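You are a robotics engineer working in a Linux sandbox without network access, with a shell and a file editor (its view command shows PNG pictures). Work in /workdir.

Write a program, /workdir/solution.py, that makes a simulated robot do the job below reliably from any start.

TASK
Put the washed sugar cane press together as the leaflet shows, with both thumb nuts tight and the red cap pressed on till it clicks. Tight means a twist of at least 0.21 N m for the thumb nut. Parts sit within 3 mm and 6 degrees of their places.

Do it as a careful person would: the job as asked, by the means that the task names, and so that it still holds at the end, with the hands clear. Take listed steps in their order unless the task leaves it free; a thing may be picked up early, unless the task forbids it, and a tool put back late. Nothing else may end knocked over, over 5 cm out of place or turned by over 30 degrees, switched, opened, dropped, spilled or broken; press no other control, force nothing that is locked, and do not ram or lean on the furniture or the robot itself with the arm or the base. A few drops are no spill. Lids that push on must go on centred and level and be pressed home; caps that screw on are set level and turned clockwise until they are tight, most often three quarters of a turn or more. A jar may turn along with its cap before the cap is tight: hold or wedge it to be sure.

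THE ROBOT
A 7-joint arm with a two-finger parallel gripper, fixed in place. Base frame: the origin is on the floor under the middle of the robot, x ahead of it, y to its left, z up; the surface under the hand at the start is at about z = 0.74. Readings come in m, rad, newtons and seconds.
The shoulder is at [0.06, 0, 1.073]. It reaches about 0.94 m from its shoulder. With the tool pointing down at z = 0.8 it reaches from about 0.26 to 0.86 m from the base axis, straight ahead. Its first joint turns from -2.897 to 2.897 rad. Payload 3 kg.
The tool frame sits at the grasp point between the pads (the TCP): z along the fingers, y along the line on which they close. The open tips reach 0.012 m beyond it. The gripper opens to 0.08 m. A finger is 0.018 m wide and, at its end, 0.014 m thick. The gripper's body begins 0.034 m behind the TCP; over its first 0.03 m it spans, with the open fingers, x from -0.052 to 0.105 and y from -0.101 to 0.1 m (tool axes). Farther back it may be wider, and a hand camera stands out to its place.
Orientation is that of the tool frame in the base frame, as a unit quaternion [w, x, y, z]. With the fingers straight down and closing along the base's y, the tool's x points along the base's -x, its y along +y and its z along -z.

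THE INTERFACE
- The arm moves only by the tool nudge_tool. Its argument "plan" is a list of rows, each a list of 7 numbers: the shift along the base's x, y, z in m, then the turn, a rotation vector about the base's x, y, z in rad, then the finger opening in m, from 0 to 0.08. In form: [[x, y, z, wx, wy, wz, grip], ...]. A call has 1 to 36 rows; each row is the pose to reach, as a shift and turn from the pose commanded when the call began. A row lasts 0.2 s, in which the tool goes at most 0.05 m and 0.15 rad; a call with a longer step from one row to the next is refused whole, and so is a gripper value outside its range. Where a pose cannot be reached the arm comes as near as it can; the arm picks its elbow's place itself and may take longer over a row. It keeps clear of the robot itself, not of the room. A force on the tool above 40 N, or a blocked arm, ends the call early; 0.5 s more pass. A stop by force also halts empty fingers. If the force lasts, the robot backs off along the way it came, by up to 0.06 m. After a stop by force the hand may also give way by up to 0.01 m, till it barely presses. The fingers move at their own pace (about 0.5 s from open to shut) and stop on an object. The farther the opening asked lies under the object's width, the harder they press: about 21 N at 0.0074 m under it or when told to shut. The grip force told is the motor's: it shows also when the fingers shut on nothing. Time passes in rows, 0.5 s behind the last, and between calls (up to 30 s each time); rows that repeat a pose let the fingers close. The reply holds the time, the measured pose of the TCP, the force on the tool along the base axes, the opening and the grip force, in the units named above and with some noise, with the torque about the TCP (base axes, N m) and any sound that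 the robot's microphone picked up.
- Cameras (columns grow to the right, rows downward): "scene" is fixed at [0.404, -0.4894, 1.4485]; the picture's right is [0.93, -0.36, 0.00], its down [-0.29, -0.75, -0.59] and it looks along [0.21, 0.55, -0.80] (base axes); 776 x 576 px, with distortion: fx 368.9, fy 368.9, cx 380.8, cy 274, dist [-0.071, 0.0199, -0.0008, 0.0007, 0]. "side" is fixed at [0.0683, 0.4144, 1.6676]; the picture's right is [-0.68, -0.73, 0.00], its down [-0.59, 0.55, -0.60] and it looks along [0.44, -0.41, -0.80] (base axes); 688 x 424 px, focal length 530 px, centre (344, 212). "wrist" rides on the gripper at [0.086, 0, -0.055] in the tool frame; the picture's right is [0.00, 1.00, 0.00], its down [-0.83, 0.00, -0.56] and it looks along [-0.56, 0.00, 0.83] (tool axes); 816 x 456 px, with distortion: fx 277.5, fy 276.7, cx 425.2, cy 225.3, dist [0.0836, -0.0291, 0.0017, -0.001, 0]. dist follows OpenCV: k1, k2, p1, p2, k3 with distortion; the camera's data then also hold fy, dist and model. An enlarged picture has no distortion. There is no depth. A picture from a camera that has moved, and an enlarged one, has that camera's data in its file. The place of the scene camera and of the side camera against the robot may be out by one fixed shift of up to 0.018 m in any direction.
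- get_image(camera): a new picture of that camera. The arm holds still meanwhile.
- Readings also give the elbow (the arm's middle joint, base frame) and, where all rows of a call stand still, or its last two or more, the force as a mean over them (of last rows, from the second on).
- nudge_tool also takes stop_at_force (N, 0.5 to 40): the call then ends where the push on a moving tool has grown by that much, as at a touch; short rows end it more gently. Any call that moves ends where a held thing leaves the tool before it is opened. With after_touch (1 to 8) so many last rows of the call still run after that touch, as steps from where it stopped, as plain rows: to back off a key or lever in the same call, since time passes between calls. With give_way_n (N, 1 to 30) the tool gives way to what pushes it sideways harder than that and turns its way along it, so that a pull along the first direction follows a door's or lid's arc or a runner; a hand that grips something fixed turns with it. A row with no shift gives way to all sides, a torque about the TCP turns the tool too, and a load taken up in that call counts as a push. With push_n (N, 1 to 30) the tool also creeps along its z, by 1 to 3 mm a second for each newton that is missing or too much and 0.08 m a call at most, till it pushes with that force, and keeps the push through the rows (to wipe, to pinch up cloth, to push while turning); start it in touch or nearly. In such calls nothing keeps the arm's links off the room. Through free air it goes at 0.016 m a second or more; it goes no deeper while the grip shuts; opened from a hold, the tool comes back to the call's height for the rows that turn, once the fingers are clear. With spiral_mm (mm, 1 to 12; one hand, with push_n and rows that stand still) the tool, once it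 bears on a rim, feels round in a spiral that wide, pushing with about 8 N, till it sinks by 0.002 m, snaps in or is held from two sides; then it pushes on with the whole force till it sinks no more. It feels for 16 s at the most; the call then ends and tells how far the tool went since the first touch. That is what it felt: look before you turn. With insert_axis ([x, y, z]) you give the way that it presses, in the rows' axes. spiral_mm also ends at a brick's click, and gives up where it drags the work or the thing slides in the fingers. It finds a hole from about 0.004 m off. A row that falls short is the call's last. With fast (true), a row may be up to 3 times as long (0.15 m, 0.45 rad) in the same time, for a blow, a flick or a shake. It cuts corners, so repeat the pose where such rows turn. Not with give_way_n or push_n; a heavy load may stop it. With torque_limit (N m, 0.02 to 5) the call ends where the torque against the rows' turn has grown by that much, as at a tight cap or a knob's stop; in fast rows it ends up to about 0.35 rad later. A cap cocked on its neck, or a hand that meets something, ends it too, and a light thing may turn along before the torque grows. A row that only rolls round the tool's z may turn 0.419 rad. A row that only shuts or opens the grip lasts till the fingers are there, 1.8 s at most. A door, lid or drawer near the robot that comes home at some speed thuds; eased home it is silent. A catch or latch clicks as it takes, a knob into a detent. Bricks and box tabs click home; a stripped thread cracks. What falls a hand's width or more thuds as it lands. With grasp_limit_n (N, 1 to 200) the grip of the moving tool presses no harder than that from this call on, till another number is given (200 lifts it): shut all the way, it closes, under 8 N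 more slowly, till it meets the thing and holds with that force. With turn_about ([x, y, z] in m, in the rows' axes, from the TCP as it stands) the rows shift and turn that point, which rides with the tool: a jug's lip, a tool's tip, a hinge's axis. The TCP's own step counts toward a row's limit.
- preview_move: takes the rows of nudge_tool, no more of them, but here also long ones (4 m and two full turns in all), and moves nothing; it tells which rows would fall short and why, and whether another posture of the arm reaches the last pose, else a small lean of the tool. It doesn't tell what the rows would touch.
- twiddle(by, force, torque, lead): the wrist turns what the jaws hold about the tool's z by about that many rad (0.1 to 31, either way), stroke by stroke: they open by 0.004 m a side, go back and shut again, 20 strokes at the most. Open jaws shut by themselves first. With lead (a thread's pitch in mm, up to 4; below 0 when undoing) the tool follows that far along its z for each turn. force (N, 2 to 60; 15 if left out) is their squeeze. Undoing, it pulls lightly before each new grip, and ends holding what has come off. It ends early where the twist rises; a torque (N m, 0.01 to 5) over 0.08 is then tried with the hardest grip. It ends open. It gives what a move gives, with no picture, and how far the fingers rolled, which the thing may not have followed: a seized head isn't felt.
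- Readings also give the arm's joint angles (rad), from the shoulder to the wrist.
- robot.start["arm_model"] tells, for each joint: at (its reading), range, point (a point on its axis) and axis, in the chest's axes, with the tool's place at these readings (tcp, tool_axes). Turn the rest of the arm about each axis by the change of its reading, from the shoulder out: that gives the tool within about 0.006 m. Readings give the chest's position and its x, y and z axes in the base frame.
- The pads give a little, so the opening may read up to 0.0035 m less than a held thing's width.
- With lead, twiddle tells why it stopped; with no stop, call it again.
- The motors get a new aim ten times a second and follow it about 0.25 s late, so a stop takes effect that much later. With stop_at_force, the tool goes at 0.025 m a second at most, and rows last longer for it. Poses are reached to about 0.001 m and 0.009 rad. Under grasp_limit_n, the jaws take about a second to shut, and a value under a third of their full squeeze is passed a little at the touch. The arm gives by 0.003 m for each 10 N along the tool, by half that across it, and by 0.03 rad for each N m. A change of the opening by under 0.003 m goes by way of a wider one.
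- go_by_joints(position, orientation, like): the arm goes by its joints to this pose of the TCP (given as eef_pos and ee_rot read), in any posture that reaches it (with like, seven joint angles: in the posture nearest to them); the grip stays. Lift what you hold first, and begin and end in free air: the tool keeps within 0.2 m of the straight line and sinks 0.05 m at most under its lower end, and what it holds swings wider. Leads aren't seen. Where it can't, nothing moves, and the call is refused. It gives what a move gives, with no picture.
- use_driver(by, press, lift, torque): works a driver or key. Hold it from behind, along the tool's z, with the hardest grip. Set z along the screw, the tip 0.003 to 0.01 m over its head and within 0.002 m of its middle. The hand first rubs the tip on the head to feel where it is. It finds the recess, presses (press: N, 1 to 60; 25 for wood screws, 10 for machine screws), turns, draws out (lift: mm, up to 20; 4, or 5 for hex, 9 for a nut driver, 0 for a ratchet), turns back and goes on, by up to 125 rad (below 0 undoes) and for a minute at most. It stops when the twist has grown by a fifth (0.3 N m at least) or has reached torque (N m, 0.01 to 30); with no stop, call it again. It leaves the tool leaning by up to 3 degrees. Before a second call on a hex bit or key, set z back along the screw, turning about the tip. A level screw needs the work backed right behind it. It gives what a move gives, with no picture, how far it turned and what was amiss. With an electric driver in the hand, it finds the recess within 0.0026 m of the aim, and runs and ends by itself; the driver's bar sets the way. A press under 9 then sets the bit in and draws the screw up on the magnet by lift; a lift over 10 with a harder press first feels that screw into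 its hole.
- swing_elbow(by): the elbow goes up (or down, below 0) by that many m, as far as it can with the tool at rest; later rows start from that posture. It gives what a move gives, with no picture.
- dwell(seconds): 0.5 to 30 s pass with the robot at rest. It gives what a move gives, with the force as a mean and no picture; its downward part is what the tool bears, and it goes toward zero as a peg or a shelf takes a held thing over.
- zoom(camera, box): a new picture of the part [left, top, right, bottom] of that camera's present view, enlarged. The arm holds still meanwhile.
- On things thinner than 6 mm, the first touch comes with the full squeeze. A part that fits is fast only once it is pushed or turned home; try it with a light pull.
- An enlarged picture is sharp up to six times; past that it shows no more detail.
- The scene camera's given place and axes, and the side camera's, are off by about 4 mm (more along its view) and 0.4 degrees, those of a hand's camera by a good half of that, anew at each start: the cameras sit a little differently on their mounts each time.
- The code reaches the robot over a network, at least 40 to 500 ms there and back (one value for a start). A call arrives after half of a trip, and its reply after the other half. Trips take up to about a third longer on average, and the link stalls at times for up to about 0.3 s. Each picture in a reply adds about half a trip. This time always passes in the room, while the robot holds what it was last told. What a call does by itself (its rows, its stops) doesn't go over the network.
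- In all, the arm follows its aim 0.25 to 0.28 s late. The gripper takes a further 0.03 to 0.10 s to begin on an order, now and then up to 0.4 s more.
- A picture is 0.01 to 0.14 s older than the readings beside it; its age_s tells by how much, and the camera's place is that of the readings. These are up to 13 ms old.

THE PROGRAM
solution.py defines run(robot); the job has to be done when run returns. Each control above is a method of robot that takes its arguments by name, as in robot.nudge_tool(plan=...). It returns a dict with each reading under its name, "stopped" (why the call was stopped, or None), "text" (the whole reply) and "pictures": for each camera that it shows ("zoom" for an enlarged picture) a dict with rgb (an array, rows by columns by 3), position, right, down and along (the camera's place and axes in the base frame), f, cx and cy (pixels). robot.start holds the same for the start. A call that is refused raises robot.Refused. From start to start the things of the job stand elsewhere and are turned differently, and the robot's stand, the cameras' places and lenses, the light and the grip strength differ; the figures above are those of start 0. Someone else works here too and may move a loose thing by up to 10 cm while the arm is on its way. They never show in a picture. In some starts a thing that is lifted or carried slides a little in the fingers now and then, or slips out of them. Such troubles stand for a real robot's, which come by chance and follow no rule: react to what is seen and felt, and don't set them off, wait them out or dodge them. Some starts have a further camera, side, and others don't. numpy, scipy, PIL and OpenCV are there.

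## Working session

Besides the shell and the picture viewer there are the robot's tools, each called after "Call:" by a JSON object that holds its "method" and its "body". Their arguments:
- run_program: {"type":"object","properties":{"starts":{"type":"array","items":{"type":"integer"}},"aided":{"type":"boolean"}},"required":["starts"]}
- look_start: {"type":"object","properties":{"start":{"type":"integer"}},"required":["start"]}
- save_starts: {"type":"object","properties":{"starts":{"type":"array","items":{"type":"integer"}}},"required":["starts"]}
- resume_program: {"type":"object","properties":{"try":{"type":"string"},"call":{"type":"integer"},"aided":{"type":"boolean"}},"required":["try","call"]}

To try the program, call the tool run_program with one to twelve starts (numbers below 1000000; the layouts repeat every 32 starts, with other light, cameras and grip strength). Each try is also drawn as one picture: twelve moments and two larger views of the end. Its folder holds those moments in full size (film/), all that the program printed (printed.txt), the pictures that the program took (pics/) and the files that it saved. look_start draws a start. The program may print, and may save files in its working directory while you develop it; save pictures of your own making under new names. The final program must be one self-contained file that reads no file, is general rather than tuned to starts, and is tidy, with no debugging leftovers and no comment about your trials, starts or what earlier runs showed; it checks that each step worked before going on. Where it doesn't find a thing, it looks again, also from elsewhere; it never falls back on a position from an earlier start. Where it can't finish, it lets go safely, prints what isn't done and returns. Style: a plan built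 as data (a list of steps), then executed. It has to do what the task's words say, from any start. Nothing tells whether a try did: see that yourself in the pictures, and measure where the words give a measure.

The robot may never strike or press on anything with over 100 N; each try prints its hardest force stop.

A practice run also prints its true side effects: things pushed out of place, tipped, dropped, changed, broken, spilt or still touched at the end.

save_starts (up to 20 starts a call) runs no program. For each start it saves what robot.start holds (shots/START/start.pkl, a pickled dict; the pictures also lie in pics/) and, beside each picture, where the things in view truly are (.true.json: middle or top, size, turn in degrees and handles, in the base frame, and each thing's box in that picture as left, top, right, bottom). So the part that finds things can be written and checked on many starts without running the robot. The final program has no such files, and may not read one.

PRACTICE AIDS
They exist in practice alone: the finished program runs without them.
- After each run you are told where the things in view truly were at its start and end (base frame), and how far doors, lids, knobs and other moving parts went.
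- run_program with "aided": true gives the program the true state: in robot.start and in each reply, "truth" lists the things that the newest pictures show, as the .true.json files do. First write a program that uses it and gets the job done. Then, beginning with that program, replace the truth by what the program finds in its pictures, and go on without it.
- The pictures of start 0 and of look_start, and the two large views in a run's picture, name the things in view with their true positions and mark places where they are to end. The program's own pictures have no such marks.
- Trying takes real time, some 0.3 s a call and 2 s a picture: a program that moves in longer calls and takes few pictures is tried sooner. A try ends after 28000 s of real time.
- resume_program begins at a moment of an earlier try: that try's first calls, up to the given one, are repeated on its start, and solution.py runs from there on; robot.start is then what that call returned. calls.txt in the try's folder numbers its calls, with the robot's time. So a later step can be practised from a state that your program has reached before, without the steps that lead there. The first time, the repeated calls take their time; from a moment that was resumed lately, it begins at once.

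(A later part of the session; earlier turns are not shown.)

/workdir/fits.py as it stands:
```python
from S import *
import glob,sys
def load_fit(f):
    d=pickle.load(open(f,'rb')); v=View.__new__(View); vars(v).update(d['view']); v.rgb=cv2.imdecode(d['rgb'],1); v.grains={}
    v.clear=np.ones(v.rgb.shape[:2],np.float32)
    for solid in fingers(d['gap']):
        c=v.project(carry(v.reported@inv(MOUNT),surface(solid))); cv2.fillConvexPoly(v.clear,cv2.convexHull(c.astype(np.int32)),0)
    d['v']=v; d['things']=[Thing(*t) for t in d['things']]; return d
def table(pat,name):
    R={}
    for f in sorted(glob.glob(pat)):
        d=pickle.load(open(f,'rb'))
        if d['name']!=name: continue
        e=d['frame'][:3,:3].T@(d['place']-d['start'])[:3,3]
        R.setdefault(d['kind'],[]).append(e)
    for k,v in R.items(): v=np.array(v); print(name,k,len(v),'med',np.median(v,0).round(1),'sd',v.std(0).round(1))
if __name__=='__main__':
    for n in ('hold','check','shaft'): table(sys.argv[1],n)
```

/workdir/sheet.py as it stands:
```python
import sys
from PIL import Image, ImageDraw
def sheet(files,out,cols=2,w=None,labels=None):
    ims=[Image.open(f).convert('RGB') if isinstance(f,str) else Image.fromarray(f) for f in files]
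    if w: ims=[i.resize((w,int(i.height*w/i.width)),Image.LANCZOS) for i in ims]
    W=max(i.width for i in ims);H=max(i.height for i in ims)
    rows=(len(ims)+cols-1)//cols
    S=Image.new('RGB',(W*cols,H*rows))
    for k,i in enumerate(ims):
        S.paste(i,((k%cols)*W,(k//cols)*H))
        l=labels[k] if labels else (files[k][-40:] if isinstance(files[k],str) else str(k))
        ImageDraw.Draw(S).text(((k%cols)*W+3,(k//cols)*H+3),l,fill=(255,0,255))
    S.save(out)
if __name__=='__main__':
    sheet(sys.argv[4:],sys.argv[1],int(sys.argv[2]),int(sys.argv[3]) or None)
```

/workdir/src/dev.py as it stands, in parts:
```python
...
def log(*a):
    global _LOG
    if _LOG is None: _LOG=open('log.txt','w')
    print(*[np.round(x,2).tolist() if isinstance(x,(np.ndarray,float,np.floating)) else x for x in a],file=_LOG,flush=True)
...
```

View /workdir/tmp/a.png

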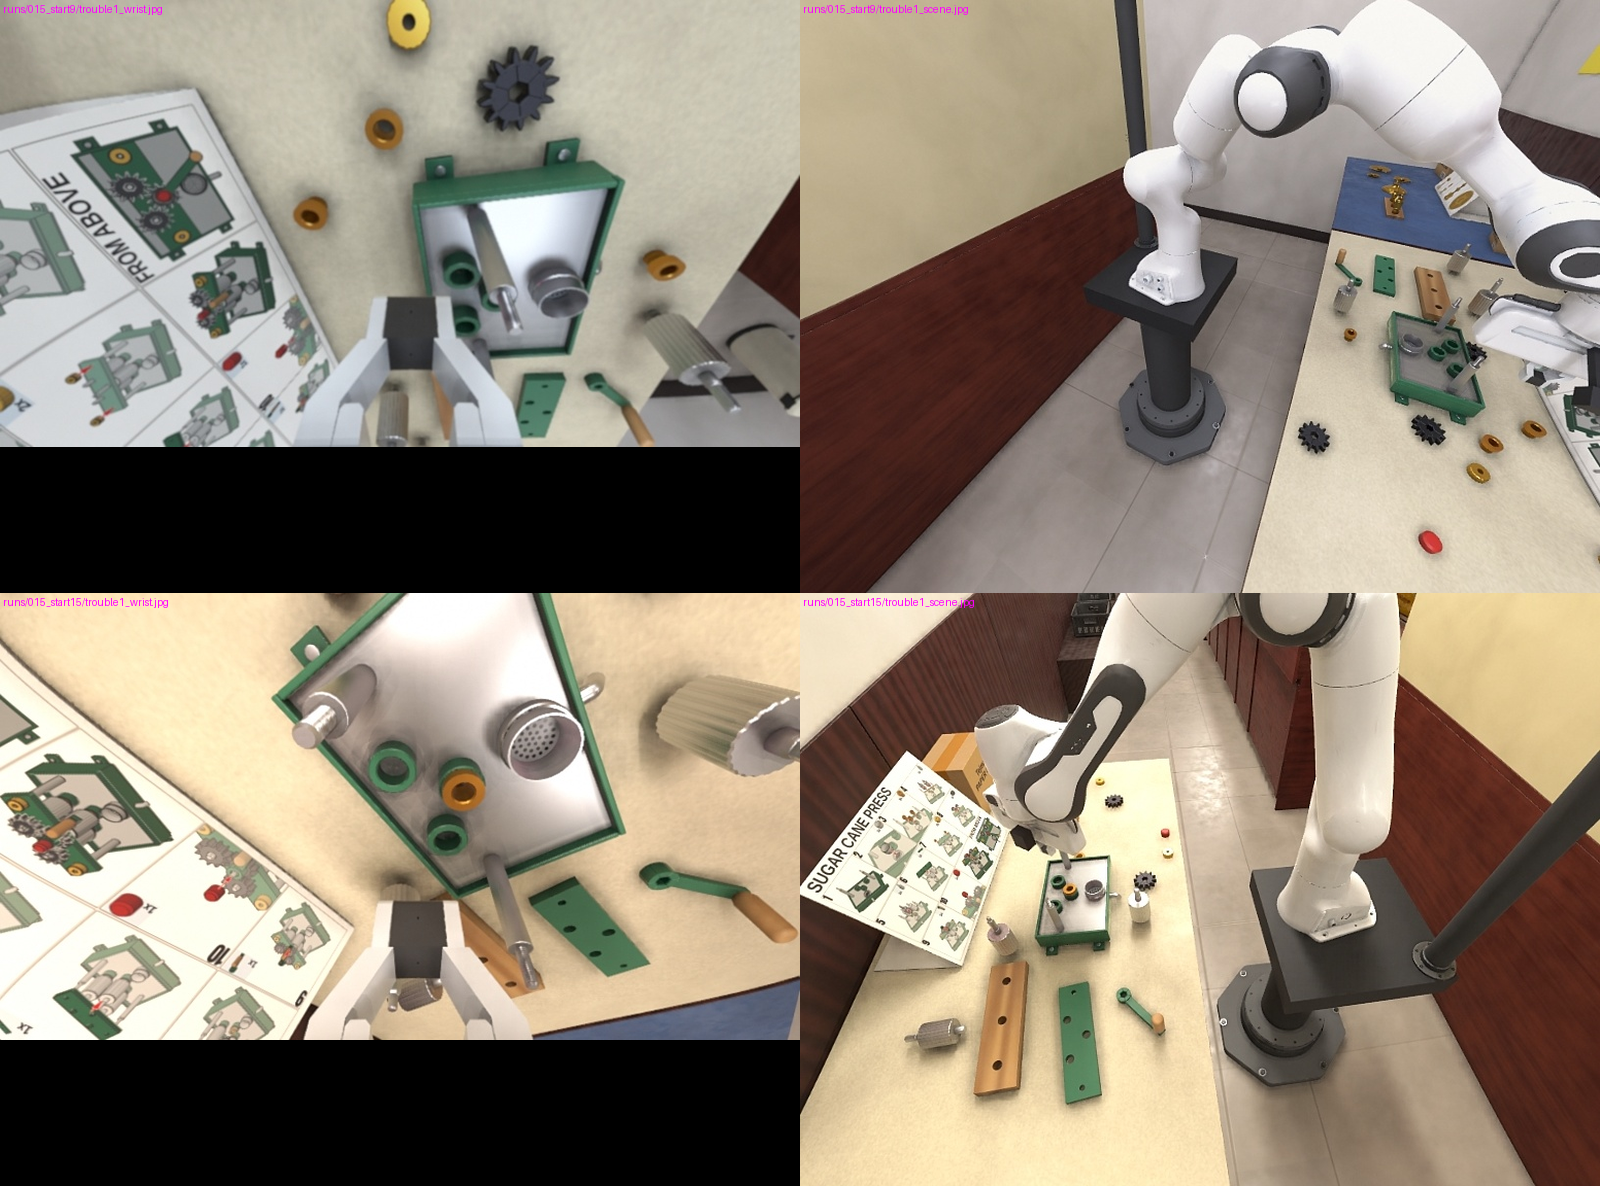

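```bash
cd /workdir && python3 fits.py 'runs/015*/fit*.pkl' 2>&1 | tail -50; grep -v "^   #\|skew" runs/015_start11/log.txt | tail -12 | cut -c1-420; python3 sheet.py tmp/a.png 2 800 runs/015_start15/fit053.jpg runs/015_start14/fit050.jpg runs/015_start11/trouble2_scene.jpg runs/015_start11/trouble2_wrist.jpg
```

```text
hold strainer 13 med [-0.5  0.   0.4] sd [0.3 0.1 0.2]
hold bushing 42 med [ 0.6 -0.  -0.2] sd [0.2 0.1 0.2]
hold short roller 36 med [ 0.   0.1 -0.2] sd [1.1 0.3 1.2]
hold long roller 14 med [ 0.1 -0.2 -0.4] sd [0.9 0.2 1.7]
hold plate 12 med [-0.5  0.   0.4] sd [0.5 0.1 2. ]
hold nut 27 med [ 0.9 -0.  -0.3] sd [1.1 0.1 0.5]
hold gear 39 med [ 0.6 -0.  -0.2] sd [1.1 0.1 1.2]
hold crank 13 med [ 0.9  0.  -1.2] sd [1.5 0.1 0.7]
hold cap 10 med [-0.6 -0.   0.5] sd [0.2 0.1 0.3]
check strainer 12 med [ 0.7  0.  -0.1] sd [0.3 0.3 0.3]
check bushing 36 med [ 0.1  0.7 -0.4] sd [0.5 0.7 0.7]
check short roller 23 med [ 0.1 -0.   0.2] sd [0.5 0.5 0.2]
check long roller 11 med [-0.2  0.8  0.3] sd [0.5 0.7 0.3]
check plate 11 med [-0.1  0.2 -0.6] sd [0.3 0.6 0.2]
check nut 22 med [ 0.2  0.1 -1.2] sd [0.6 0.5 0.5]
check gear 33 med [ 0.  -0.3  0.6] sd [0.5 0.7 0.5]
check crank 11 med [-0.4  0.2  2. ] sd [0.8 0.8 0.9]
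check cap 8 med [-0.5 -0.1  0.1] sd [0.7 0.5 0.4]
shaft long shaft 30 med [-0.2  0.  -0.7] sd [0.5 0.4 0.6]
shaft short shaft 23 med [-0.2  0.1 -0.7] sd [0.4 0.4 0.4]
 grip short roller (212.7 361.1 99.0 roll 47.6 lean 0.0,-0.0) [0.0, 0.0, 99.0] 29 1.02 False
  fit17 hold 0.82 d [0.09, 0.24, -0.56] rot [-0.1, -0.4, 0.0] 
 height 46.86 46
  fit18 check 0.83 d [0.68, 0.02, 0.81] rot [0.3, -0.2, -0.0] 
STEP 5 short roller (16.3, -36.0) after call 142 real 486
 grip short roller (317.3 514.5 22.3 roll 39.8 lean -20.5,8.7) [0.0, 0.0, 48.0] 53 12.79 (28.4 474.4 22.3 yaw 140.0 tilt 90.0)
  fit19 inspect 0.66 d [-0.22, 1.93, 0.0] rot [0.0, -0.0, 0.1] (329.5 470.1 22.3 yaw 105.1 tilt 90.0)
TROUBLE the hand finds no way to grip the short roller
  found carton 960,294; leaflet 495,572 L; holder 209,628; plate 493,462; crank 125,475; gear 504,30; gear 732,59; gear 552,173; cap 633,100; nut 448,123; nut 241,232; short r 330,468 L; long ro 225,731
TROUBLE the hand finds no way to grip the short roller
  found carton 961,294; leaflet 492,567 L; holder 209,629; plate 493,462; crank 125,476; gear 732,58; gear 552,173; gear 504,30; cap 634,100; nut 449,123; nut 244,233; short r 330,468 L; long ro 226,732
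TROUBLE the hand finds no way to grip the short roller
```

View /workdir/tmp/a.png

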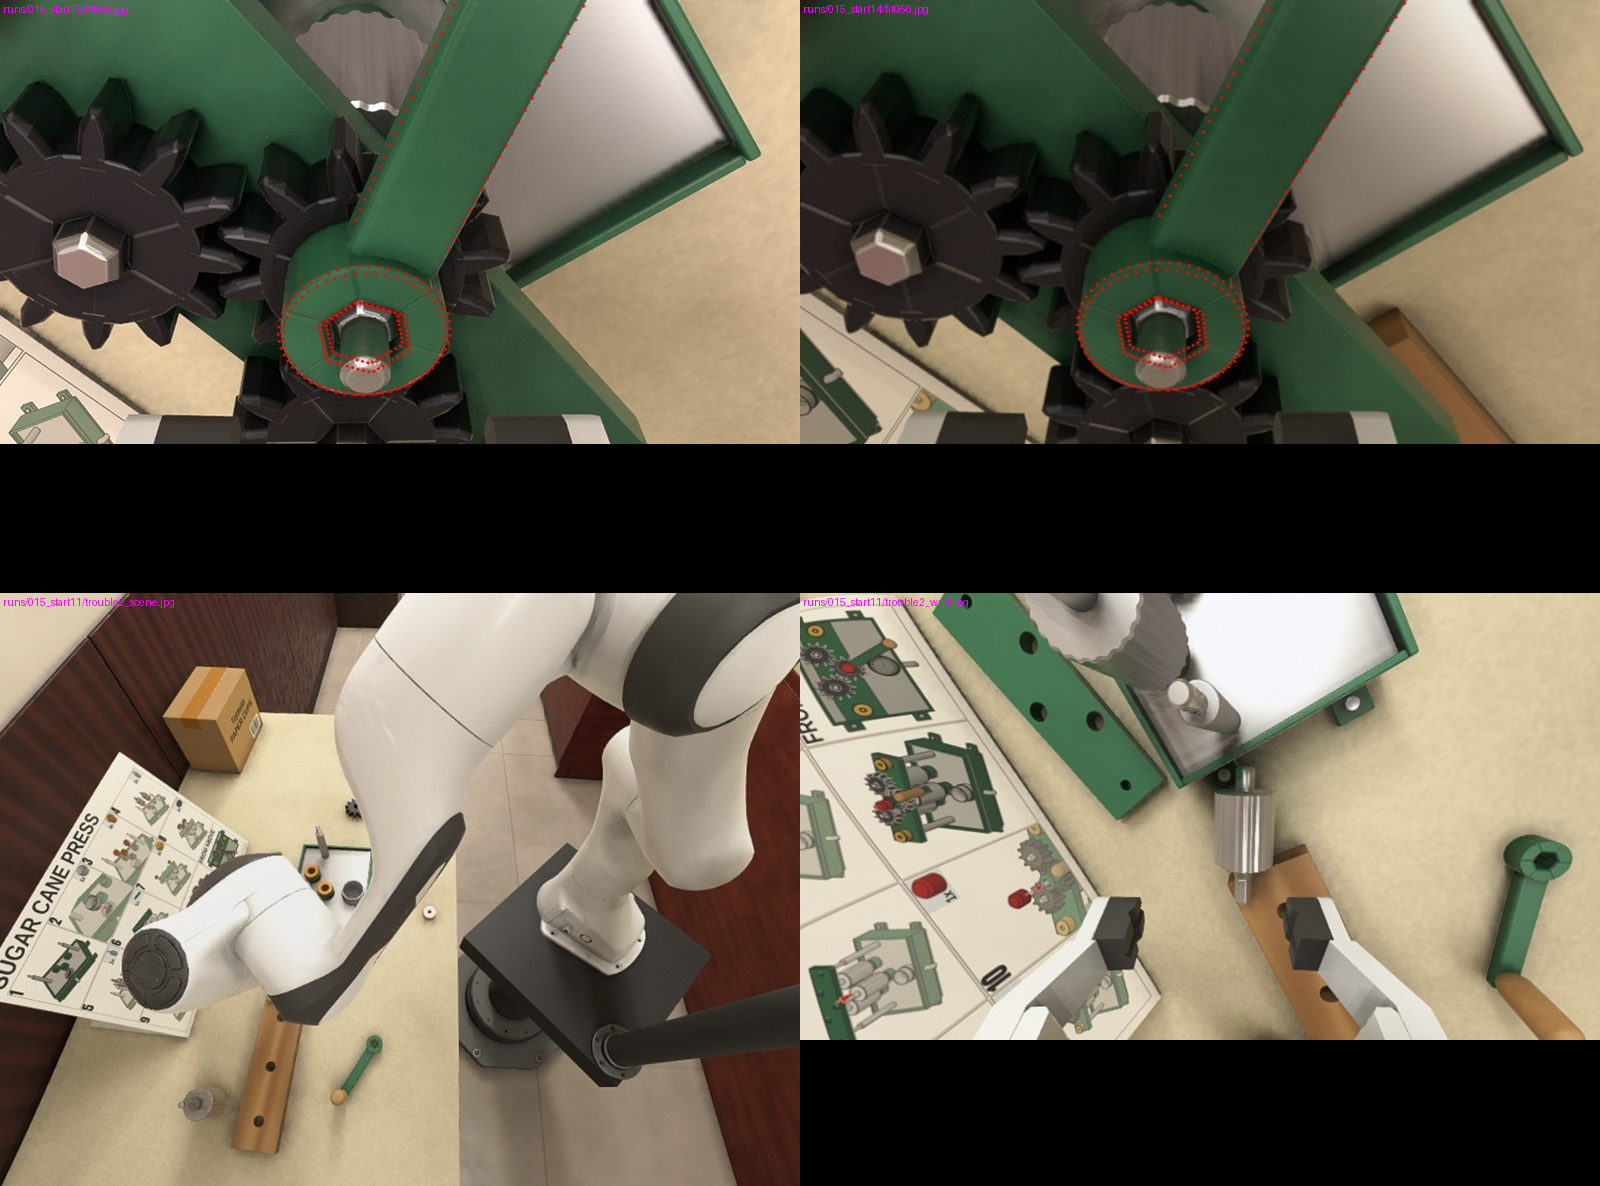

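```bash
cd /workdir && awk '/STEP 5/,/STEP 6/' runs/015_start0/log.txt | grep -v "skew" | cut -c1-170 | grep -v "nu 2 " | sed 's/ T-\?[0-9.]*,.*q[-0-9.,]* / /' | head -90
```

```text
STEP 5 short roller (16.3, -36.0) after call 108 real 369
   #109 t231 sw by=0.2 (625.4 17.0 180.1 roll 78.3 lean 0.0,0.2) w20.1 F-0,0,0.0 out of reach, approached as far as the arm can: row 1
 grip short roller (826.9 343.7 22.3 roll 134.1 lean -7.1,-21.1) [0.0, 0.0, 48.0] 53 5.59 (616.6 470.4 22.3 yaw -140.0 tilt 90.0)
   #110 t237 nu 20 (826.1 344.3 145.6 roll 134.1 lean -7.0,-21.0) w52.9 F0,0,-0.7 
  fit16 inspect 0.75 d [-0.94, 0.08, 0.0] rot [0.0, 0.0, -0.0] (780.8 360.2 22.3 yaw -20.0 tilt 90.0)
 grip short roller (825.9 343.8 22.3 roll 134.1 lean -7.1,-21.1) [0.0, 0.0, 48.0] 53 5.49 (616.6 470.4 22.3 yaw -140.0 tilt 90.0)
   #112 t240 nu 4 (825.0 344.7 68.4 roll 134.0 lean -7.0,-21.0) w52.9 F0,0,-0.1 
   #114 t244 nu 12 stop_=6 (825.8 343.9 24.2 roll 134.1 lean -6.9,-21.1) w52.9 F-0,-0,0.8 
   #115 t246 nu 3 (825.7 343.9 23.9 roll 134.1 lean -7.1,-21.1) w44.9 F0,0,-0.4 
   #116 t252 nu 28 (579.2 441.2 38.9 roll -2.4 lean -9.4,20.4) w44.9 F1,1,-3.3 
  fit17 hold 0.83 d [1.33, 0.02, -1.15] rot [0.2, -1.6, 0.0] 
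   #118 t254 nu 3 (579.1 441.4 28.7 roll -2.2 lean -9.5,21.4) w44.9 F1,-0,-4.3 
   #120 t257 nu 11 stop_=3 (580.6 441.0 24.1 roll -2.2 lean -9.4,21.4) w44.9 F-0,-0,-3.2 stopped in row 6: force
   #122 t260 nu 3 (580.0 439.6 59.3 roll -2.2 lean -9.4,21.3) w58.8 F-1,-0,0.1 
 grip short roller (567.5 429.3 22.3 roll 179.8 lean -0.2,-40.0) [0.0, 0.0, 64.0] 63 4.23 (601.3 440.8 0.0 yaw 100.0 tilt 0.0)
   #123 t268 nu 35 (568.2 429.9 148.2 roll 164.5 lean -1.1,-34.9) w62.6 F-0,0,-0.3 
   #124 t270 nu 6 (567.5 428.9 146.8 roll 179.6 lean -0.3,-40.2) w62.6 F0,-0,-0.1 
  fit18 inspect 0.76 d [0.53, 0.95, 0.0] rot [0.0, -0.0, -0.3] (617.1 471.4 22.3 yaw -140.3 tilt 90.0)
 grip short roller (567.9 430.5 22.3 roll 179.4 lean -0.4,-40.0) [0.0, 0.0, 64.0] 63 4.22 (601.3 440.8 0.0 yaw 100.0 tilt 0.0)
   #126 t272 nu 4 (567.8 429.8 63.9 roll 179.6 lean -0.3,-40.3) w62.6 F-0,-0,-0.8 
   #127 t275 nu 11 stop_=6 (567.7 429.9 23.0 roll 179.6 lean -0.3,-40.3) w62.6 F1,0,-0.4 
   #128 t277 nu 3 (567.7 430.1 22.7 roll 179.5 lean -0.4,-40.3) w44.4 F-1,0,1.3 
   #129 t283 nu 29 (601.3 440.3 80.1 roll 61.0 lean 43.0,-24.0) w44.6 F1,-1,-4.6 
  fit19 hold 0.83 d [-0.38, -0.02, 0.57] rot [-0.1, -1.8, -0.0] 
   #131 t285 nu 3 (601.3 441.8 69.9 roll 60.7 lean 41.6,-23.1) w44.6 F-0,-1,-3.6 
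   #132 t288 nu 11 stop_=3 (600.8 441.0 64.7 roll 60.7 lean 41.6,-23.0) w44.6 F-0,1,-3.6 stopped in row 9: force
   #134 t290 nu 3 (600.2 440.9 99.9 roll 60.7 lean 41.5,-23.0) w58.3 F1,-0,-0.8 
 grip short roller (601.3 440.8 99.0 roll 40.8 lean 0.0,-0.0) [0.0, 0.0, 99.0] 29 1.02 False
   #135 t294 nu 15 (601.3 440.5 159.9 roll 40.7 lean 0.1,-0.1) w29.4 F0,0,-0.8 
  fit20 inspect 0.82 d [-0.33, -1.99, 0.0] rot [0.0, 0.0, -0.0] (601.0 438.8 0.0 yaw 100.0 tilt 0.0)
 grip short roller (601.0 438.8 99.0 roll 41.0 lean 0.0,-0.0) [0.0, 0.0, 99.0] 29 1.02 False
   #137 t296 nu 3 (600.0 438.6 122.4 roll 40.8 lean 0.1,-0.1) w29.4 F-0,-0,0.7 
   #141 t302 nu 7 stop_=6 (600.0 438.9 98.5 roll 40.8 lean 0.1,-0.1) w29.4 F-1,-0,-0.1 
   #142 t303 nu 3 (600.2 438.9 98.3 roll 40.8 lean 0.1,-0.1) w12.4 F1,1,0.9 
   #143 t309 nu 22 (627.0 -57.2 173.5 roll 55.6 lean 0.3,0.0) w12.4 F1,0,-4.6 
  fit21 hold 0.78 d [1.16, 0.14, -2.0] rot [-0.0, 0.7, 0.0] 
   #145 t310 nu 3 (626.3 -56.2 162.6 roll 55.5 lean 0.5,-0.6) w12.4 F-0,0,-4.7 
   #147 t316 nu 16 stop_=8 (625.7 -54.2 144.5 roll 55.3 lean 0.8,-0.6) w12.4 F0,1,-3.0 stopped in row 16: force
   #148 t333 nu 3 push_=10 spira=3.5 (625.1 -55.8 144.5 roll 56.0 lean 0.8,-1.0) w10.9 F1,-1,4.0 the tool went since the first touch: [-0
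   #149 t350 nu 3 push_=10 spira=3.5 (625.6 -57.2 144.4 roll 56.7 lean 1.1,-0.7) w10.9 F0,3,3.8 the tool went since the first touch: [0.00
 height 48.09 46
   #150 t351 nu 3 (625.3 -57.3 144.5 roll 56.3 lean 1.0,-0.7) w10.9 F1,3,0.6 
   #151 t353 nu 4 stop_=8 (625.2 -57.7 144.5 roll 56.4 lean 1.2,-0.7) w10.9 F1,2,-2.8 stopped in row 4: force
   #152 t370 nu 3 push_=10 spira=3.5 (624.2 -57.0 144.5 roll 57.4 lean 0.6,-0.7) w10.9 F2,-1,2.9 the tool went since the first touch: [-0.
   #153 t387 nu 3 push_=10 spira=3.5 (625.6 -58.3 144.6 roll 58.4 lean 1.2,-0.6) w10.9 F0,3,2.4 the tool went since the first touch: [0.0
 height 48.29 46
   #154 t388 nu 3 (625.4 -58.7 144.7 roll 55.6 lean 1.2,-0.5) w10.9 F-0,3,-2.0 
   #155 t390 nu 4 stop_=8 (625.2 -58.3 144.6 roll 55.6 lean 1.0,-0.6) w10.9 F-1,-0,-1.6 stopped in row 4: force
   #156 t407 nu 3 push_=10 spira=3.5 (624.3 -58.9 144.7 roll 56.3 lean 1.0,-0.8) w10.9 F1,2,3.7 the tool went since the first touch: [-0.00
   #157 t424 nu 3 push_=10 spira=3.5 (623.4 -59.5 144.6 roll 56.1 lean 1.1,-0.9) w10.9 F2,1,4.7 the tool went since the first touch: [-0.0
 height 48.29 46
TROUBLE the short roller did not go in
   #161 t429 nu 10 (719.2 -17.4 108.4 roll 42.7 lean 0.2,-0.3) w10.9 F-0,-0,-4.3 
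  fit22 hold 0.81 d [-4.49, -0.09, 2.02] rot [-0.0, -1.2, -0.0] 
   #163 t431 nu 3 (717.8 -19.6 100.6 roll 42.4 lean -0.5,0.6) w10.9 F0,0,-4.4 
   #168 t437 nu 11 stop_=3 (718.6 -22.7 98.7 roll 42.7 lean -0.5,0.5) w10.9 F0,0,-3.1 stopped in row 5: force
   #170 t440 nu 3 (718.5 -22.5 133.3 roll 42.7 lean -0.5,0.5) w26.0 F1,-0,-0.4 
   #171 t445 nu 23 (476.8 -358.6 316.2 roll 65.8 lean -14.7,6.4) w80.3 F1,0,-0.7 
   #173 t449 nu 14 (476.5 -100.1 319.6 roll 38.2 lean -10.0,12.4) w80.3 F0,1,-0.9 
   #175 t453 nu 14 (480.0 160.0 318.8 roll 4.2 lean -1.1,16.1) w80.3 F0,0,-0.6 
   #177 t457 nu 14 (479.1 419.9 318.2 roll -20.2 lean 5.4,15.0) w80.3 F0,-0,-0.6 
   #179 t460 nu 11 (649.1 399.8 313.9 roll -9.0 lean 1.1,8.0) w80.3 F-0,0,0.0 
   #181 t464 nu 13 (686.2 159.3 316.1 roll 10.9 lean -3.0,15.5) w80.3 F0,-0,-0.2 
   #183 t468 nu 14 (687.5 -100.4 318.6 roll 34.3 lean -8.9,13.0) w80.3 F-0,-0,0.4 
   #185 t472 nu 14 (686.4 -358.2 317.8 roll 54.6 lean -13.2,9.1) w80.3 F0,0,-0.5 
  found carton 938,-469; leaflet 795,-110 L; holder 687,296; plate 545,227; crank 472,260; gear 560,-204; gear 444,-217; gear 713,-127; cap 436,-349; nut 394,104; nut 488
 grip short roller (719.9 -21.1 99.0 roll 111.6 lean 0.0,0.0) [0.0, 0.0, 99.0] 29 1.14 False
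   #187 t498 nu 20 (719.5 -20.5 159.5 roll 111.7 lean -0.1,0.1) w29.1 F0,0,-0.2 
  fit23 inspect 0.79 d [0.45, 0.35, 0.0] rot [0.0, 0.0, 0.0] (720.4 -20.7 0.0 yaw -0.2 tilt 0.0)
 grip short roller (720.4 -20.7 99.0 roll 111.6 lean 0.0,0.0) [0.0, 0.0, 99.0] 29 1.14 False
   #189 t500 nu 3 (720.2 -19.3 123.5 roll 111.6 lean -0.1,0.1) w29.1 F-1,-1,-0.2 
   #191 t504 nu 7 stop_=6 (719.9 -21.1 98.1 roll 111.8 lean -0.1,0.1) w29.1 F0,-1,1.4 
   #192 t505 nu 3 (719.6 -21.1 98.0 roll 111.8 lean -0.2,0.1) w11.8 F-1,-0,1.6 
   #193 t509 nu 14 (625.9 -56.1 175.7 roll 56.0 lean 0.1,0.3) w10.8 F1,-1,-4.7 
  fit24 hold 0.80 d [0.28, 0.47, 0.65] rot [-0.2, -0.0, -0.0] 
   #195 t510 nu 3 (626.0 -55.3 166.3 roll 55.9 lean -0.1,-0.2) w10.8 F0,0,-4.1 
   #196 t515 nu 17 stop_=8 (626.3 -54.4 144.6 roll 55.8 lean -0.1,-0.1) w10.8 F0,1,-1.6 stopped in row 17: force
 height 45.95 46
   #198 t517 nu 3 (626.3 -54.8 180.4 roll 55.8 lean -0.1,-0.1) w21.1 F-1,-1,-0.4 
  fit25 check 0.77 d [0.74, 0.61, 0.03] rot [-0.3, -0.1, 0.0] 
STEP 6 long roller (-16.1, 0.0) after call 199 real 742
```

```bash
cd /workdir && cat > holds.py <<'E'
import sys,glob,re,numpy as np
for f in sorted(glob.glob(sys.argv[1]+'/log.txt')):
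    kind=None; out=[]
    for l in open(f):
        if l.startswith(' grip'): kind=l[6:l.index('(')].strip()
        m=re.match(r'\s+fit(\d+) hold ([\d.]+) d (\[.*?\]) rot (\[.*?\])',l)
        if m:
            d,r=np.array(eval(m[3])),np.array(eval(m[4]))
            if np.linalg.norm(d)>2.2 or abs(r).max()>2.5 or float(m[2])<0.7: out.append('  %s %s %s %s %s'%(m[1],kind,m[2],d.round(1).tolist(),r.tolist()))
    if out: print(f.split('/')[1]); print('\n'.join(out))
E
python3 holds.py 'runs/015*'
```

```text
015_start0
  21 short roller 0.78 [1.2, 0.1, -2.0] [-0.0, 0.7, 0.0]
  22 short roller 0.81 [-4.5, -0.1, 2.0] [-0.0, -1.2, -0.0]
  42 gear 0.87 [2.6, -0.1, -1.2] [0.0, 0.3, -0.1]
  46 gear 0.90 [2.4, 0.0, -0.8] [-0.0, 0.2, 0.3]
  54 crank 0.93 [2.5, 0.0, -1.6] [0.0, 0.8, -0.6]
015_start12
  23 long roller 0.74 [-2.4, -0.0, -7.0] [0.0, 13.4, -0.0]
  50 gear 0.85 [-2.7, 0.1, 1.6] [-0.0, -0.3, -0.2]
  56 crank 0.84 [-2.3, -0.0, -0.2] [-0.1, 7.9, -0.4]
015_start15
  20 short roller 0.62 [-3.2, 0.4, -3.8] [0.0, 13.3, -0.0]
  22 short roller 0.80 [-1.6, -0.1, 2.3] [0.1, -1.8, 0.0]
015_start2
  51 crank 0.91 [1.8, -0.3, -1.4] [0.0, -0.3, 0.5]
015_start3
  27 plate 0.97 [-0.8, 0.1, 4.1] [-0.1, -5.1, 0.2]
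  37 gear 0.84 [0.8, -0.3, 5.8] [0.0, 0.1, 0.2]
  49 gear 0.87 [-3.2, -0.2, 2.0] [0.0, -0.2, 0.2]
  55 crank 0.92 [1.6, -0.1, -1.7] [0.0, 0.6, -0.5]
015_start9
  20 short roller 0.80 [-2.2, -0.0, 4.1] [-0.0, -5.8, -0.0]
  30 plate 0.87 [-1.2, 0.1, 6.6] [-0.1, 0.4, 0.1]
  36 nut 0.96 [-4.3, 0.0, 1.6] [-0.0, -5.3, -0.0]
  50 gear 0.83 [1.0, 0.2, 2.4] [-0.1, 0.7, 0.0]
```

```bash
cd /workdir && cat plot.py t10.py t3.py; grep -h "heard" runs/015*/log.txt | sed 's/.*heard/heard/' | cut -c1-60 | sort | uniq -c
```

```text
from t10 import *
def plot(things,press,name,extra=()):
    im=np.full((430,1150,3),255,np.uint8)
    def px(p):
        q=carry(inv(press),p); return np.column_stack([575-q[:,1],200-q[:,0]*0.8]).astype(int) if 0 else np.column_stack([575-q[:,1],200-q[:,0]+0]).astype(int)
    for t in things:
        c=t.cloud
        for (u,v),z in zip(px(c),c[:,2]): cv2.circle(im,(u,v),1,(int(255-min(z*2,255)),0,int(min(z*2,255))),-1)
        cv2.putText(im,t.kind[:7],tuple(px(t.place[None,:3,3])[0]+(10,-25)),0,0.4,(0,120,0))
    for e in extra:
        for u,v in px(e): cv2.circle(im,(u,v),1,(0,200,0),-1)
    for r in (300,780):
        for u,v in px(np.array([[60+r*np.cos(a),r*np.sin(a),0] for a in np.arange(0,6.3,0.02)])): cv2.circle(im,(u,v),1,(150,150,150),-1)
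    cv2.putText(im,name,(5,15),0,0.5,(0,0,0)); return im
if __name__=='__main__':
    ims=[]
    for s in sys.argv[1:]:
        d=load(glob.glob(f'runs/*_start{s}/data.pkl')[0]); ims.append(plot([Thing('press',d['press'])]+true_things(d['truth']),d['press'],s))
    cv2.imwrite('tmp/a.png',np.vstack(ims))
from t8 import *
ORDER=[('strainer',DRAIN,41),('bushing',FRONT,42),('bushing',LEFT,42),('bushing',RIGHT,42),('short roller',LEFT,46),('short roller',RIGHT,46),('long roller',FRONT,46),('plate',(0,0),121),('nut',POSTS[0],133),('nut',POSTS[1],133),('gear',FRONT,133),('gear',LEFT,133),('gear',RIGHT,133),('crank',FRONT,147),('cap',FRONT,161)]
def sim(TT,press,name):
    things=[Thing('press',press,True)]+TT; o=[]; t0=time.time()
    x,y=np.meshgrid(np.arange(-210,170,20.),np.arange(-500,501,20.)); spots=carry(press,np.column_stack([x.ravel(),y.ravel(),0*x.ravel()]))
    r=norm((spots-SHOULDER)[:,:2],axis=1); spots=spots[(r>400)&(r<700)]
    for kind,at,z in ORDER:
        yaws=[0] if kind=='plate' else np.arange(0,360,30 if kind in('gear',) else 360 if kind=='crank' else 10)*DEG
        seats=[press@upright(*at,a+DEG*{'crank':210,'gear':{FRONT:0,LEFT:21,RIGHT:9}.get(at)}.get(kind,0),z) for a in yaws]
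        th=min((t for t in things if t.kind==kind and not t.fixed),key=lambda t:apart(t.place,press),default=None)
        if th is None: o.append('no '+kind); continue
        g=None
        for _ in range(6):
            t=time.time(); room=Room(things)
            try: w=next_move(room,th,seats,spots)
            except Trouble: o.append('%s STUCK r%d %s'%(kind,norm((th.place[:3,3]-SHOULDER)[:2]),carry(inv(press),mid(th)[None])[0,:2].round())); break
            if w[2] is None: g=w[1]; break
            l,r=posture(w[0].place@w[1].tool); l2,r2=posture(w[2]@w[1].tool)
            if w[1].cost>6 or w[0] is not th or tilt(th.place)>1 or time.time()-t>5: o.append('%s%s r%d lean%d,%d>%d,%d c%.0f t%.0f'%('BLOCKER ' if w[0] is not th else '',w[0].kind,norm((w[0].place[:3,3]-SHOULDER)[:2]),*np.degrees(l[:2]),*np.degrees(l2[:2]),w[1].cost,time.time()-t))
            w[0].place=w[2]
        if g and g.cost>5: o.append('%s tight %.1f off %d open %d'%(kind,g.cost,g.tool[1,3],g.opening-g.width))
        th.place=room.without(th).best_place(seats,g.tool,g.width+8) if g else seats[0]; th.fixed=True
        if g:
            c=room.without(th).admits(th.place@g.tool,g.width+8)
            if c<0: o.append('seat %s %.1f'%(kind,c))
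    print(name,'t%.0f'%(time.time()-t0),'; '.join(o),flush=True)
if __name__=='__main__':
  for s in map(int,sys.argv[1:]):
    d=load(glob.glob(f'runs/*_start{s}/data.pkl')[0])
    sim(true_things(d['truth']),d['press'],s)
from t2 import *
import os
def load(f):
    c=f.replace('data.pkl','cal.pkl')
    if not os.path.exists(c):
        d=calibrated(f); pickle.dump((d['press'],d['fix']),open(c,'wb'))
    d=pickle.load(open(f,'rb')); d['press'],d['fix']=pickle.load(open(c,'rb'))
    d['views']=[View(p,d['fix'],80) for p,_ in d['survey']]
    return d
if __name__=='__main__':
    out=[]
    for f in ['runs/009_start0/data.pkl','runs/009_start11/data.pkl','runs/009_start12/data.pkl']:
        d=load(f)
        t=[t for t in d['truth'] if t['tilt']>20][0]; c=1000*np.array(t['centre'])-TABLE
        t2=[t for t in d['truth'] if t['tilt']<20 and 'roller' in t['name'] and 'holder' not in t['name']]
        for c in [c]+[1000*np.array(t2[0]['centre'])-TABLE]:
            row=[]
            for v in d['views']:
                p=v.project(c)
                if v.shows(p,15): row.append(cv2.resize(cv2.getRectSubPix(v.rgb,(130,130),tuple(p.astype(float))),(260,260),interpolation=cv2.INTER_CUBIC))
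            row=(row+[np.zeros((260,260,3),np.uint8)]*6)[:6]; out.append(np.hstack(row))
    cv2.imwrite('tmp/a.png',np.vstack(out)[...,::-1])
      1 heard: snap
      1 heard: snap | hardest press of base, trunk or arm so far: 47
      6 heard: snap | stopped in row 12: force
      1 heard: thud | stopped in row 13: the held thing left the too
```

```bash
cd /workdir && grep -c "hardest press" runs/015*/log.txt; for f in $(grep -l "hardest press" runs/015*/log.txt); do echo $f; grep -B5 -A2 -m1 "hardest press" $f | cut -c1-250; done
```

```text
runs/015_start0/log.txt:0
runs/015_start1/log.txt:0
runs/015_start10/log.txt:0
runs/015_start11/log.txt:0
runs/015_start12/log.txt:0
runs/015_start14/log.txt:0
runs/015_start15/log.txt:0
runs/015_start2/log.txt:0
runs/015_start3/log.txt:0
runs/015_start5/log.txt:107
runs/015_start7/log.txt:0
runs/015_start9/log.txt:0
runs/015_start5/log.txt
   kept [-0.0, 0.0, -0.45]
   #242 t733 nu 3 (639.6 -392.8 26.1 roll 83.7 lean -39.6,3.9) w27.0 F-0,0,-1.1 T0.01,-0.02,0.00 q-0.1,-0.5,-1.1 the forearm leant on something, up to 19 N
   #243 t734 nu 2 (637.2 -391.8 24.0 roll 83.8 lean -39.7,4.1) w27.0 F0,0,-0.4 T0.00,-0.01,0.02 q-0.1,-0.5,-1.1 the forearm leant on something, up to 20 N
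   #244 t735 nu 2 (636.9 -391.9 24.2 roll 83.8 lean -39.7,4.1) w27.0 F-0,-2,0.0 T-0.01,-0.02,0.01 q-0.1,-0.5,-1.1 the forearm leant on something, up to 22 N
   #245 t736 nu 2 (637.6 -392.0 24.4 roll 83.7 lean -39.7,4.1) w27.0 F1,-0,0.2 T0.03,-0.01,0.03 q-0.1,-0.5,-1.1 the forearm leant on something, up to 30 N
   #246 t738 nu 2 (637.2 -392.0 24.5 roll 83.5 lean -39.8,4.4) w27.0 F0,1,0.1 T0.00,-0.01,-0.02 q-0.1,-0.5,-1.1 the forearm leant on something, up to 33 N | hardest press of base, trunk or arm so far: 33 N
   #247 t739 nu 11 stop_=3 (637.9 -393.0 24.9 roll 83.7 lean -40.0,4.1) w27.0 F0,-1,0.2 T-0.01,0.00,-0.02 q-0.1,-0.5,-1.1 the forearm leant on something, up to 48 N | hardest press of base, trunk or arm so far: 47 N | stops so far: 1 | stopped in row
   #248 t740 nu 2 (638.0 -393.2 25.2 roll 83.6 lean -40.1,4.1) w40.9 F0,-0,0.0 T0.00,-0.03,0.01 q-0.1,-0.5,-1.1 the forearm leant on something, up to 19 N | hardest press of base, trunk or arm so far: 47 N | stops so far: 1
```

```bash
cd /workdir && grep -B14 -m1 "#242" runs/015_start5/log.txt | cut -c1-230; grep -A4 "#247" runs/015_start5/log.txt | cut -c130-420;  grep -h "leant" runs/015*/log.txt | wc -l; grep -l "leant" runs/015*/log.txt; grep "found" runs/015_start5/log.txt | head -1; ls runs/015_start5/film; cat runs/015_start*/log.txt | grep "^   #" | sed 's/.* q[-0-9.,]* //; s/[-0-9.]\+/N/g' | tr '|' '\n' | sed 's/^ *//; s/ *$//' | sort | uniq -c | sort -rn | cut -c1-260 | head -30
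```

```text
 grip nut (770.0 -499.9 17.0 roll 185.0 lean 3.5,-39.8) [0.0, 0.0, 16.98] 46 5.54 (639.0 -390.6 0.0 yaw -100.0 tilt 0.0)
   #233 t718 nu 34 (769.4 -500.1 145.9 roll 185.0 lean 3.5,-39.7) w45.8 F1,-0,0.2 T-0.01,0.00,-0.01 q-0.9,0.4,-3.0 
   skew [0.06, -0.14, -0.34]
  fit33 inspect 0.93 d [0.47, 0.3, 0.0] rot [0.0, 0.0, 0.0] (770.5 -499.6 0.0 yaw -0.2 tilt 0.0)
 grip nut (770.5 -499.6 17.0 roll 185.0 lean 3.5,-39.9) [0.0, 0.0, 16.98] 46 5.59 (639.0 -390.6 0.0 yaw -100.0 tilt 0.0)
   #235 t720 nu 5 (771.3 -499.4 31.4 roll 184.9 lean 3.5,-39.7) w45.8 F0,-0,0.4 T-0.02,-0.01,0.02 q-0.8,0.3,-3.0 
   #236 t721 nu 2 (769.8 -500.1 31.3 roll 185.0 lean 3.5,-39.7) w45.8 F0,-1,0.7 T0.04,0.02,-0.03 q-0.8,0.3,-3.0 
   #237 t722 nu 2 (771.1 -499.1 31.2 roll 184.9 lean 3.5,-39.7) w45.8 F-1,-1,0.8 T0.01,-0.01,-0.04 q-0.8,0.3,-3.0 
   #238 t724 nu 4 stop_=6 (770.0 -500.0 17.0 roll 185.0 lean 3.5,-39.7) w45.8 F1,-1,0.3 T0.00,0.02,-0.03 q-0.8,0.3,-3.0 
   #239 t725 nu 3 (769.9 -500.1 16.8 roll 185.0 lean 3.5,-39.7) w27.0 F0,1,0.0 T0.02,0.01,0.01 q-0.8,0.3,-3.0 
   #240 t732 nu 28 (639.0 -390.6 31.3 roll 84.0 lean -39.7,4.3) w27.0 F0,1,0.0 T0.02,-0.02,0.01 q-0.1,-0.5,-1.1 
   skew [0.33, 0.04, -0.04]
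  fit34 hold 0.98 d [-1.56, -0.02, 0.72] rot [0.0, 1.2, -0.0] 
   kept [-0.0, 0.0, -0.45]
   #242 t733 nu 3 (639.6 -392.8 26.1 roll 83.7 lean -39.6,3.9) w27.0 F-0,0,-1.1 T0.01,-0.02,0.00 q-0.1,-0.5,-1.1 the forearm leant on something, up to 19 N
earm leant on something, up to 48 N | hardest press of base, trunk or arm so far: 47 N | stops so far: 1 | stopped in row 3: the arm was blocked (forearm on something outside)
 on something, up to 19 N | hardest press of base, trunk or arm so far: 47 N | stops so far: 1
ant on something, up to 17 N | hardest press of base, trunk or arm so far: 47 N | stops so far: 1

f base, trunk or arm so far: 47 N | stops so far: 1
8
runs/015_start5/log.txt
  found carton 1040,-522; leaflet 906,-14 L; holder 740,228; plate 654,195; crank 546,246; gear 645,-238; gear 816,-425; gear 829,-166; cap 564,-371; bushing 614,-382; bushing 484,-374; bushing 557,-470; nut 586,-131; nut 769,-499; straine 486,-145; short r 555,346; short r 466,208; long ro 494,-12
00_0s.png
01_35s.png
02_91s.png
03_110s.png
04_162s.png
05_208s.png
06_272s.png
07_340s.png
08_426s.png
09_637s.png
10_929s.png
11_1137s.png
   2702 
    146 stopped in row N: force
    107 hardest press of base, trunk or arm so far: N N
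    106 stops so far: N
     67 strokes: N
     67 fingers rolled: N
     37 out of reach, approached as far as the arm can: row N
     22 stopped: the twist at the wrist rose to the torque asked for
     18 the tool went since the first touch: [N, N, N]
     11 stopped in row N: it sank and bears again, or is held from two sides
      8 the forearm leant on something, up to N N
      8 heard: snap
      2 stopped in row N: the held thing left the tool
      2 out of reach, approached as far as the arm can: row N (row N: joint N at its end (N is at the shoulder); short by N m and N rad)
      1 stopped in row N: the arm was blocked (forearm on something outside)
      1 heard: thud
```

```bash
cd /workdir && grep -h -A12 "grip plate" runs/015_start5/log.txt | cut -c1-150 | grep -v skew | head -24; grep -h "grip plate" runs/015_start*/log.txt | cut -c1-130 | awk 'NR%2==0'; grep -h -B1 "sw by" runs/015*/log.txt | grep -o "sw by\|q[-0-9.,]*" | tr '\n' ' ' | cut -c1-600; echo; grep -h "at its end" runs/015*/log.txt | cut -c1-260; python3 plot.py 11
```

```text
 grip plate (653.0 115.5 17.0 roll 77.7 lean 0.0,-0.0) [0.0, -80.0, 17.0] 63 22.76 False
   #180 t376 nu 12 (652.5 115.1 146.6 roll 77.9 lean 0.1,-0.1) w63.1 F-0,0,-0.1 T-0.04,0.00,0.02 q-0.2,0.4,-1.2 
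  fit25 inspect 1.00 d [-0.54, 0.45, 0.0] rot [0.0, 0.0, -0.2] (654.2 195.9 0.0 yaw -1.4 tilt 0.0)
 grip plate (654.2 195.9 18.9 roll 70.4 lean -14.1,5.0) [0.0, 0.0, 18.92] 66 10.82 (561.2 429.6 0.0 yaw 0.0 tilt 0.0)
   #182 t380 nu 8 (653.8 195.9 145.5 roll 70.1 lean -13.9,5.0) w66.1 F-0,-0,-0.3 T0.02,-0.01,-0.01 q0.1,0.3,-0.9 
   #183 t382 nu 5 (655.2 195.9 29.0 roll 70.2 lean -13.9,5.0) w66.1 F0,-0,0.0 T0.00,0.01,0.00 q0.1,0.2,-0.8 
   #184 t383 nu 2 (654.9 195.8 29.5 roll 70.2 lean -14.0,4.8) w66.1 F0,-0,-0.1 T-0.01,0.01,-0.01 q0.1,0.2,-0.8 
   #185 t384 nu 3 stop_=6 (653.6 196.2 18.8 roll 70.1 lean -14.0,4.8) w66.1 F-0,1,1.2 T-0.01,0.01,-0.01 q0.2,0.2,-0.8 
   #186 t386 nu 3 (653.6 196.1 18.9 roll 70.1 lean -14.0,4.8) w58.3 F0,-0,0.7 T-0.15,-0.01,-0.05 q0.2,0.2,-0.8 
   #187 t389 nu 13 (560.0 428.7 36.0 roll 49.0 lean -11.2,9.2) w58.3 F-1,0,-2.8 T-0.01,-0.04,0.00 q0.5,0.3,-0.5 
  fit26 hold 0.96 d [-0.53, 0.05, -0.01] rot [-0.0, -0.1, -0.0] 
   #189 t391 nu 3 (560.6 428.5 25.4 roll 49.0 lean -11.2,9.2) w58.3 F-0,0,-3.1 T-0.02,-0.02,-0.02 q0.5,0.3,-0.5 
   #190 t392 nu 2 (560.7 429.5 24.1 roll 49.0 lean -11.2,9.2) w58.3 F-1,-1,-3.5 T-0.02,-0.01,0.05 q0.5,0.3,-0.5 
   #191 t393 nu 2 (561.6 430.1 23.8 roll 49.0 lean -11.2,9.3) w58.3 F-0,0,-3.4 T0.01,-0.01,-0.02 q0.5,0.3,-0.5 
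   #192 t394 nu 2 (561.8 429.0 24.1 roll 49.1 lean -11.2,9.2) w58.3 F0,0,-3.7 T-0.02,-0.01,-0.02 q0.5,0.3,-0.5 
   #193 t395 nu 2 (560.7 428.9 23.9 roll 49.0 lean -11.2,9.2) w58.3 F-0,0,-3.6 T-0.01,-0.04,-0.01 q0.5,0.3,-0.5 
--
 grip plate (561.2 429.6 17.0 roll 49.4 lean 0.0,-0.0) [0.0, 0.0, 17.0] 76 1.02 False
   #197 t403 nu 9 (561.5 429.5 146.6 roll 49.6 lean -0.5,0.2) w75.9 F0,-0,-0.1 T-0.03,0.00,-0.01 q0.3,0.4,-0.6 
  fit27 inspect 0.97 d [-0.01, 0.46, 0.0] rot [0.0, 0.0, -0.2] (561.2 430.1 0.0 yaw -0.2 tilt 0.0)
 grip plate (561.2 430.1 17.0 roll 49.1 lean 0.0,-0.0) [0.0, 0.0, 17.0] 76 1.02 False
   #199 t405 nu 5 (560.1 430.0 27.7 roll 49.5 lean -0.1,0.1) w75.9 F-1,-0,0.5 T-0.03,-0.01,0.02 q0.4,0.4,-0.6 
   #200 t406 nu 2 (561.4 429.9 27.9 roll 49.6 lean -0.1,0.1) w75.9 F0,0,0.0 T0.00,-0.01,0.00 q0.4,0.4,-0.6 
   #201 t407 nu 3 stop_=6 (561.7 430.2 17.1 roll 49.6 lean -0.1,0.1) w75.9 F0,-0,0.2 T0.03,0.02,-0.04 q0.4,0.4,-0.6 
 grip plate (545.1 227.0 17.0 roll 70.1 lean 0.0,-0.0) [0.0, 0.0, 17.0] 76 1.87 False
 grip plate (104.1 461.1 17.0 roll 53.2 lean 0.0,-0.0) [0.0, 0.0, 17.0] 76 1.02 False
 grip plate (187.8 480.6 17.0 roll 44.4 lean 0.0,-0.0) [0.0, 0.0, 17.0] 76 1.07 False
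 grip plate (133.7 571.3 17.0 roll 74.4 lean 0.0,-0.0) [0.0, 0.0, 17.0] 76 1.05 False
 grip plate (240.9 666.1 17.0 roll 60.2 lean 0.0,-0.0) [0.0, 0.0, 17.0] 76 2.46 False
 grip plate (566.9 237.8 17.0 roll 73.5 lean 0.0,-0.0) [0.0, 0.0, 17.0] 76 1.02 False
 grip plate (443.2 469.4 17.0 roll 39.2 lean 0.0,-0.0) [0.0, 0.0, 17.0] 66 2.56 False
 grip plate (286.6 527.7 17.0 roll 71.3 lean 0.0,-0.0) [0.0, 40.0, 17.0] 76 5.2 False
 grip plate (654.2 195.9 18.9 roll 70.4 lean -14.1,5.0) [0.0, 0.0, 18.92] 66 10.82 (561.2 429.6 0.0 yaw 0.0 tilt 0.0)
 grip plate (561.2 430.1 17.0 roll 49.1 lean 0.0,-0.0) [0.0, 0.0, 17.0] 76 1.02 False
 grip plate (96.8 674.7 17.0 roll 47.4 lean 0.0,-0.0) [0.0, 0.0, 17.0] 66 3.26 False
 grip plate (611.2 327.4 17.0 roll 57.2 lean 0.0,-0.0) [0.0, 0.0, 17.0] 76 1.1 False
sw by q-0.5,0.5,-1.2 sw by q-0.6,0.6,-0.8 sw by q-0.7,0.7,-1.4 sw by q-0.7,0.7,-1.4 sw by q0.2,0.5,-1.5 sw by q0.1,0.6,-1.7 sw by q0.3,0.5,-1.0 sw by q0.2,0.5,-2.0 sw by q0.3,0.4,-3.4 sw by q-0.2,0.4,-0.5 sw by q-0.0,0.6,0.1 sw by q0.1,0.5,-0.6 sw by q0.4,0.3,-1.2 sw by q-0.3,0.4,-0.2 sw by q0.0,0.5,-1.9 sw by q0.1,0.6,-1.1 sw by q0.3,0.5,-0.9 sw by q0.6,0.3,-1.0 sw by q0.6,0.2,-1.8 sw by q0.4,0.3,-1.9 sw by q0.2,0.5,-2.0 sw by q0.1,0.7,-0.1 sw by q0.1,0.2,-0.4 sw by q0.6,0.2,-1.8 sw by q0.4,0.5,-1.9 sw by q-0.6,0.5,-1.1 sw by q-0.4,0.2,-0.8 sw by q-0.4,0.9,-3.3 sw by q0.3,0.5,-1.0 sw by q-0.9

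   #28 t63 nu 14 (655.3 -331.4 316.8 roll 28.4 lean -4.4,9.0) w79.7 F0,-0,0.9 T-0.05,0.00,-0.02 q-2.9,1.6,-1.0 out of reach, approached as far as the arm can: row 9 (row 9: joint 1 at its end (1 is at the shoulder); short by 0.02 m and 0.017 rad)
   #29 t64 nu 1 (655.4 -330.9 320.7 roll 28.3 lean -4.4,9.0) w79.7 F0,-1,-0.1 T0.01,-0.04,-0.03 q-2.9,1.6,-1.0 out of reach, approached as far as the arm can: row 1 (row 1: joint 1 at its end (1 is at the shoulder); short by 0.039 m and 0.0 rad)
```

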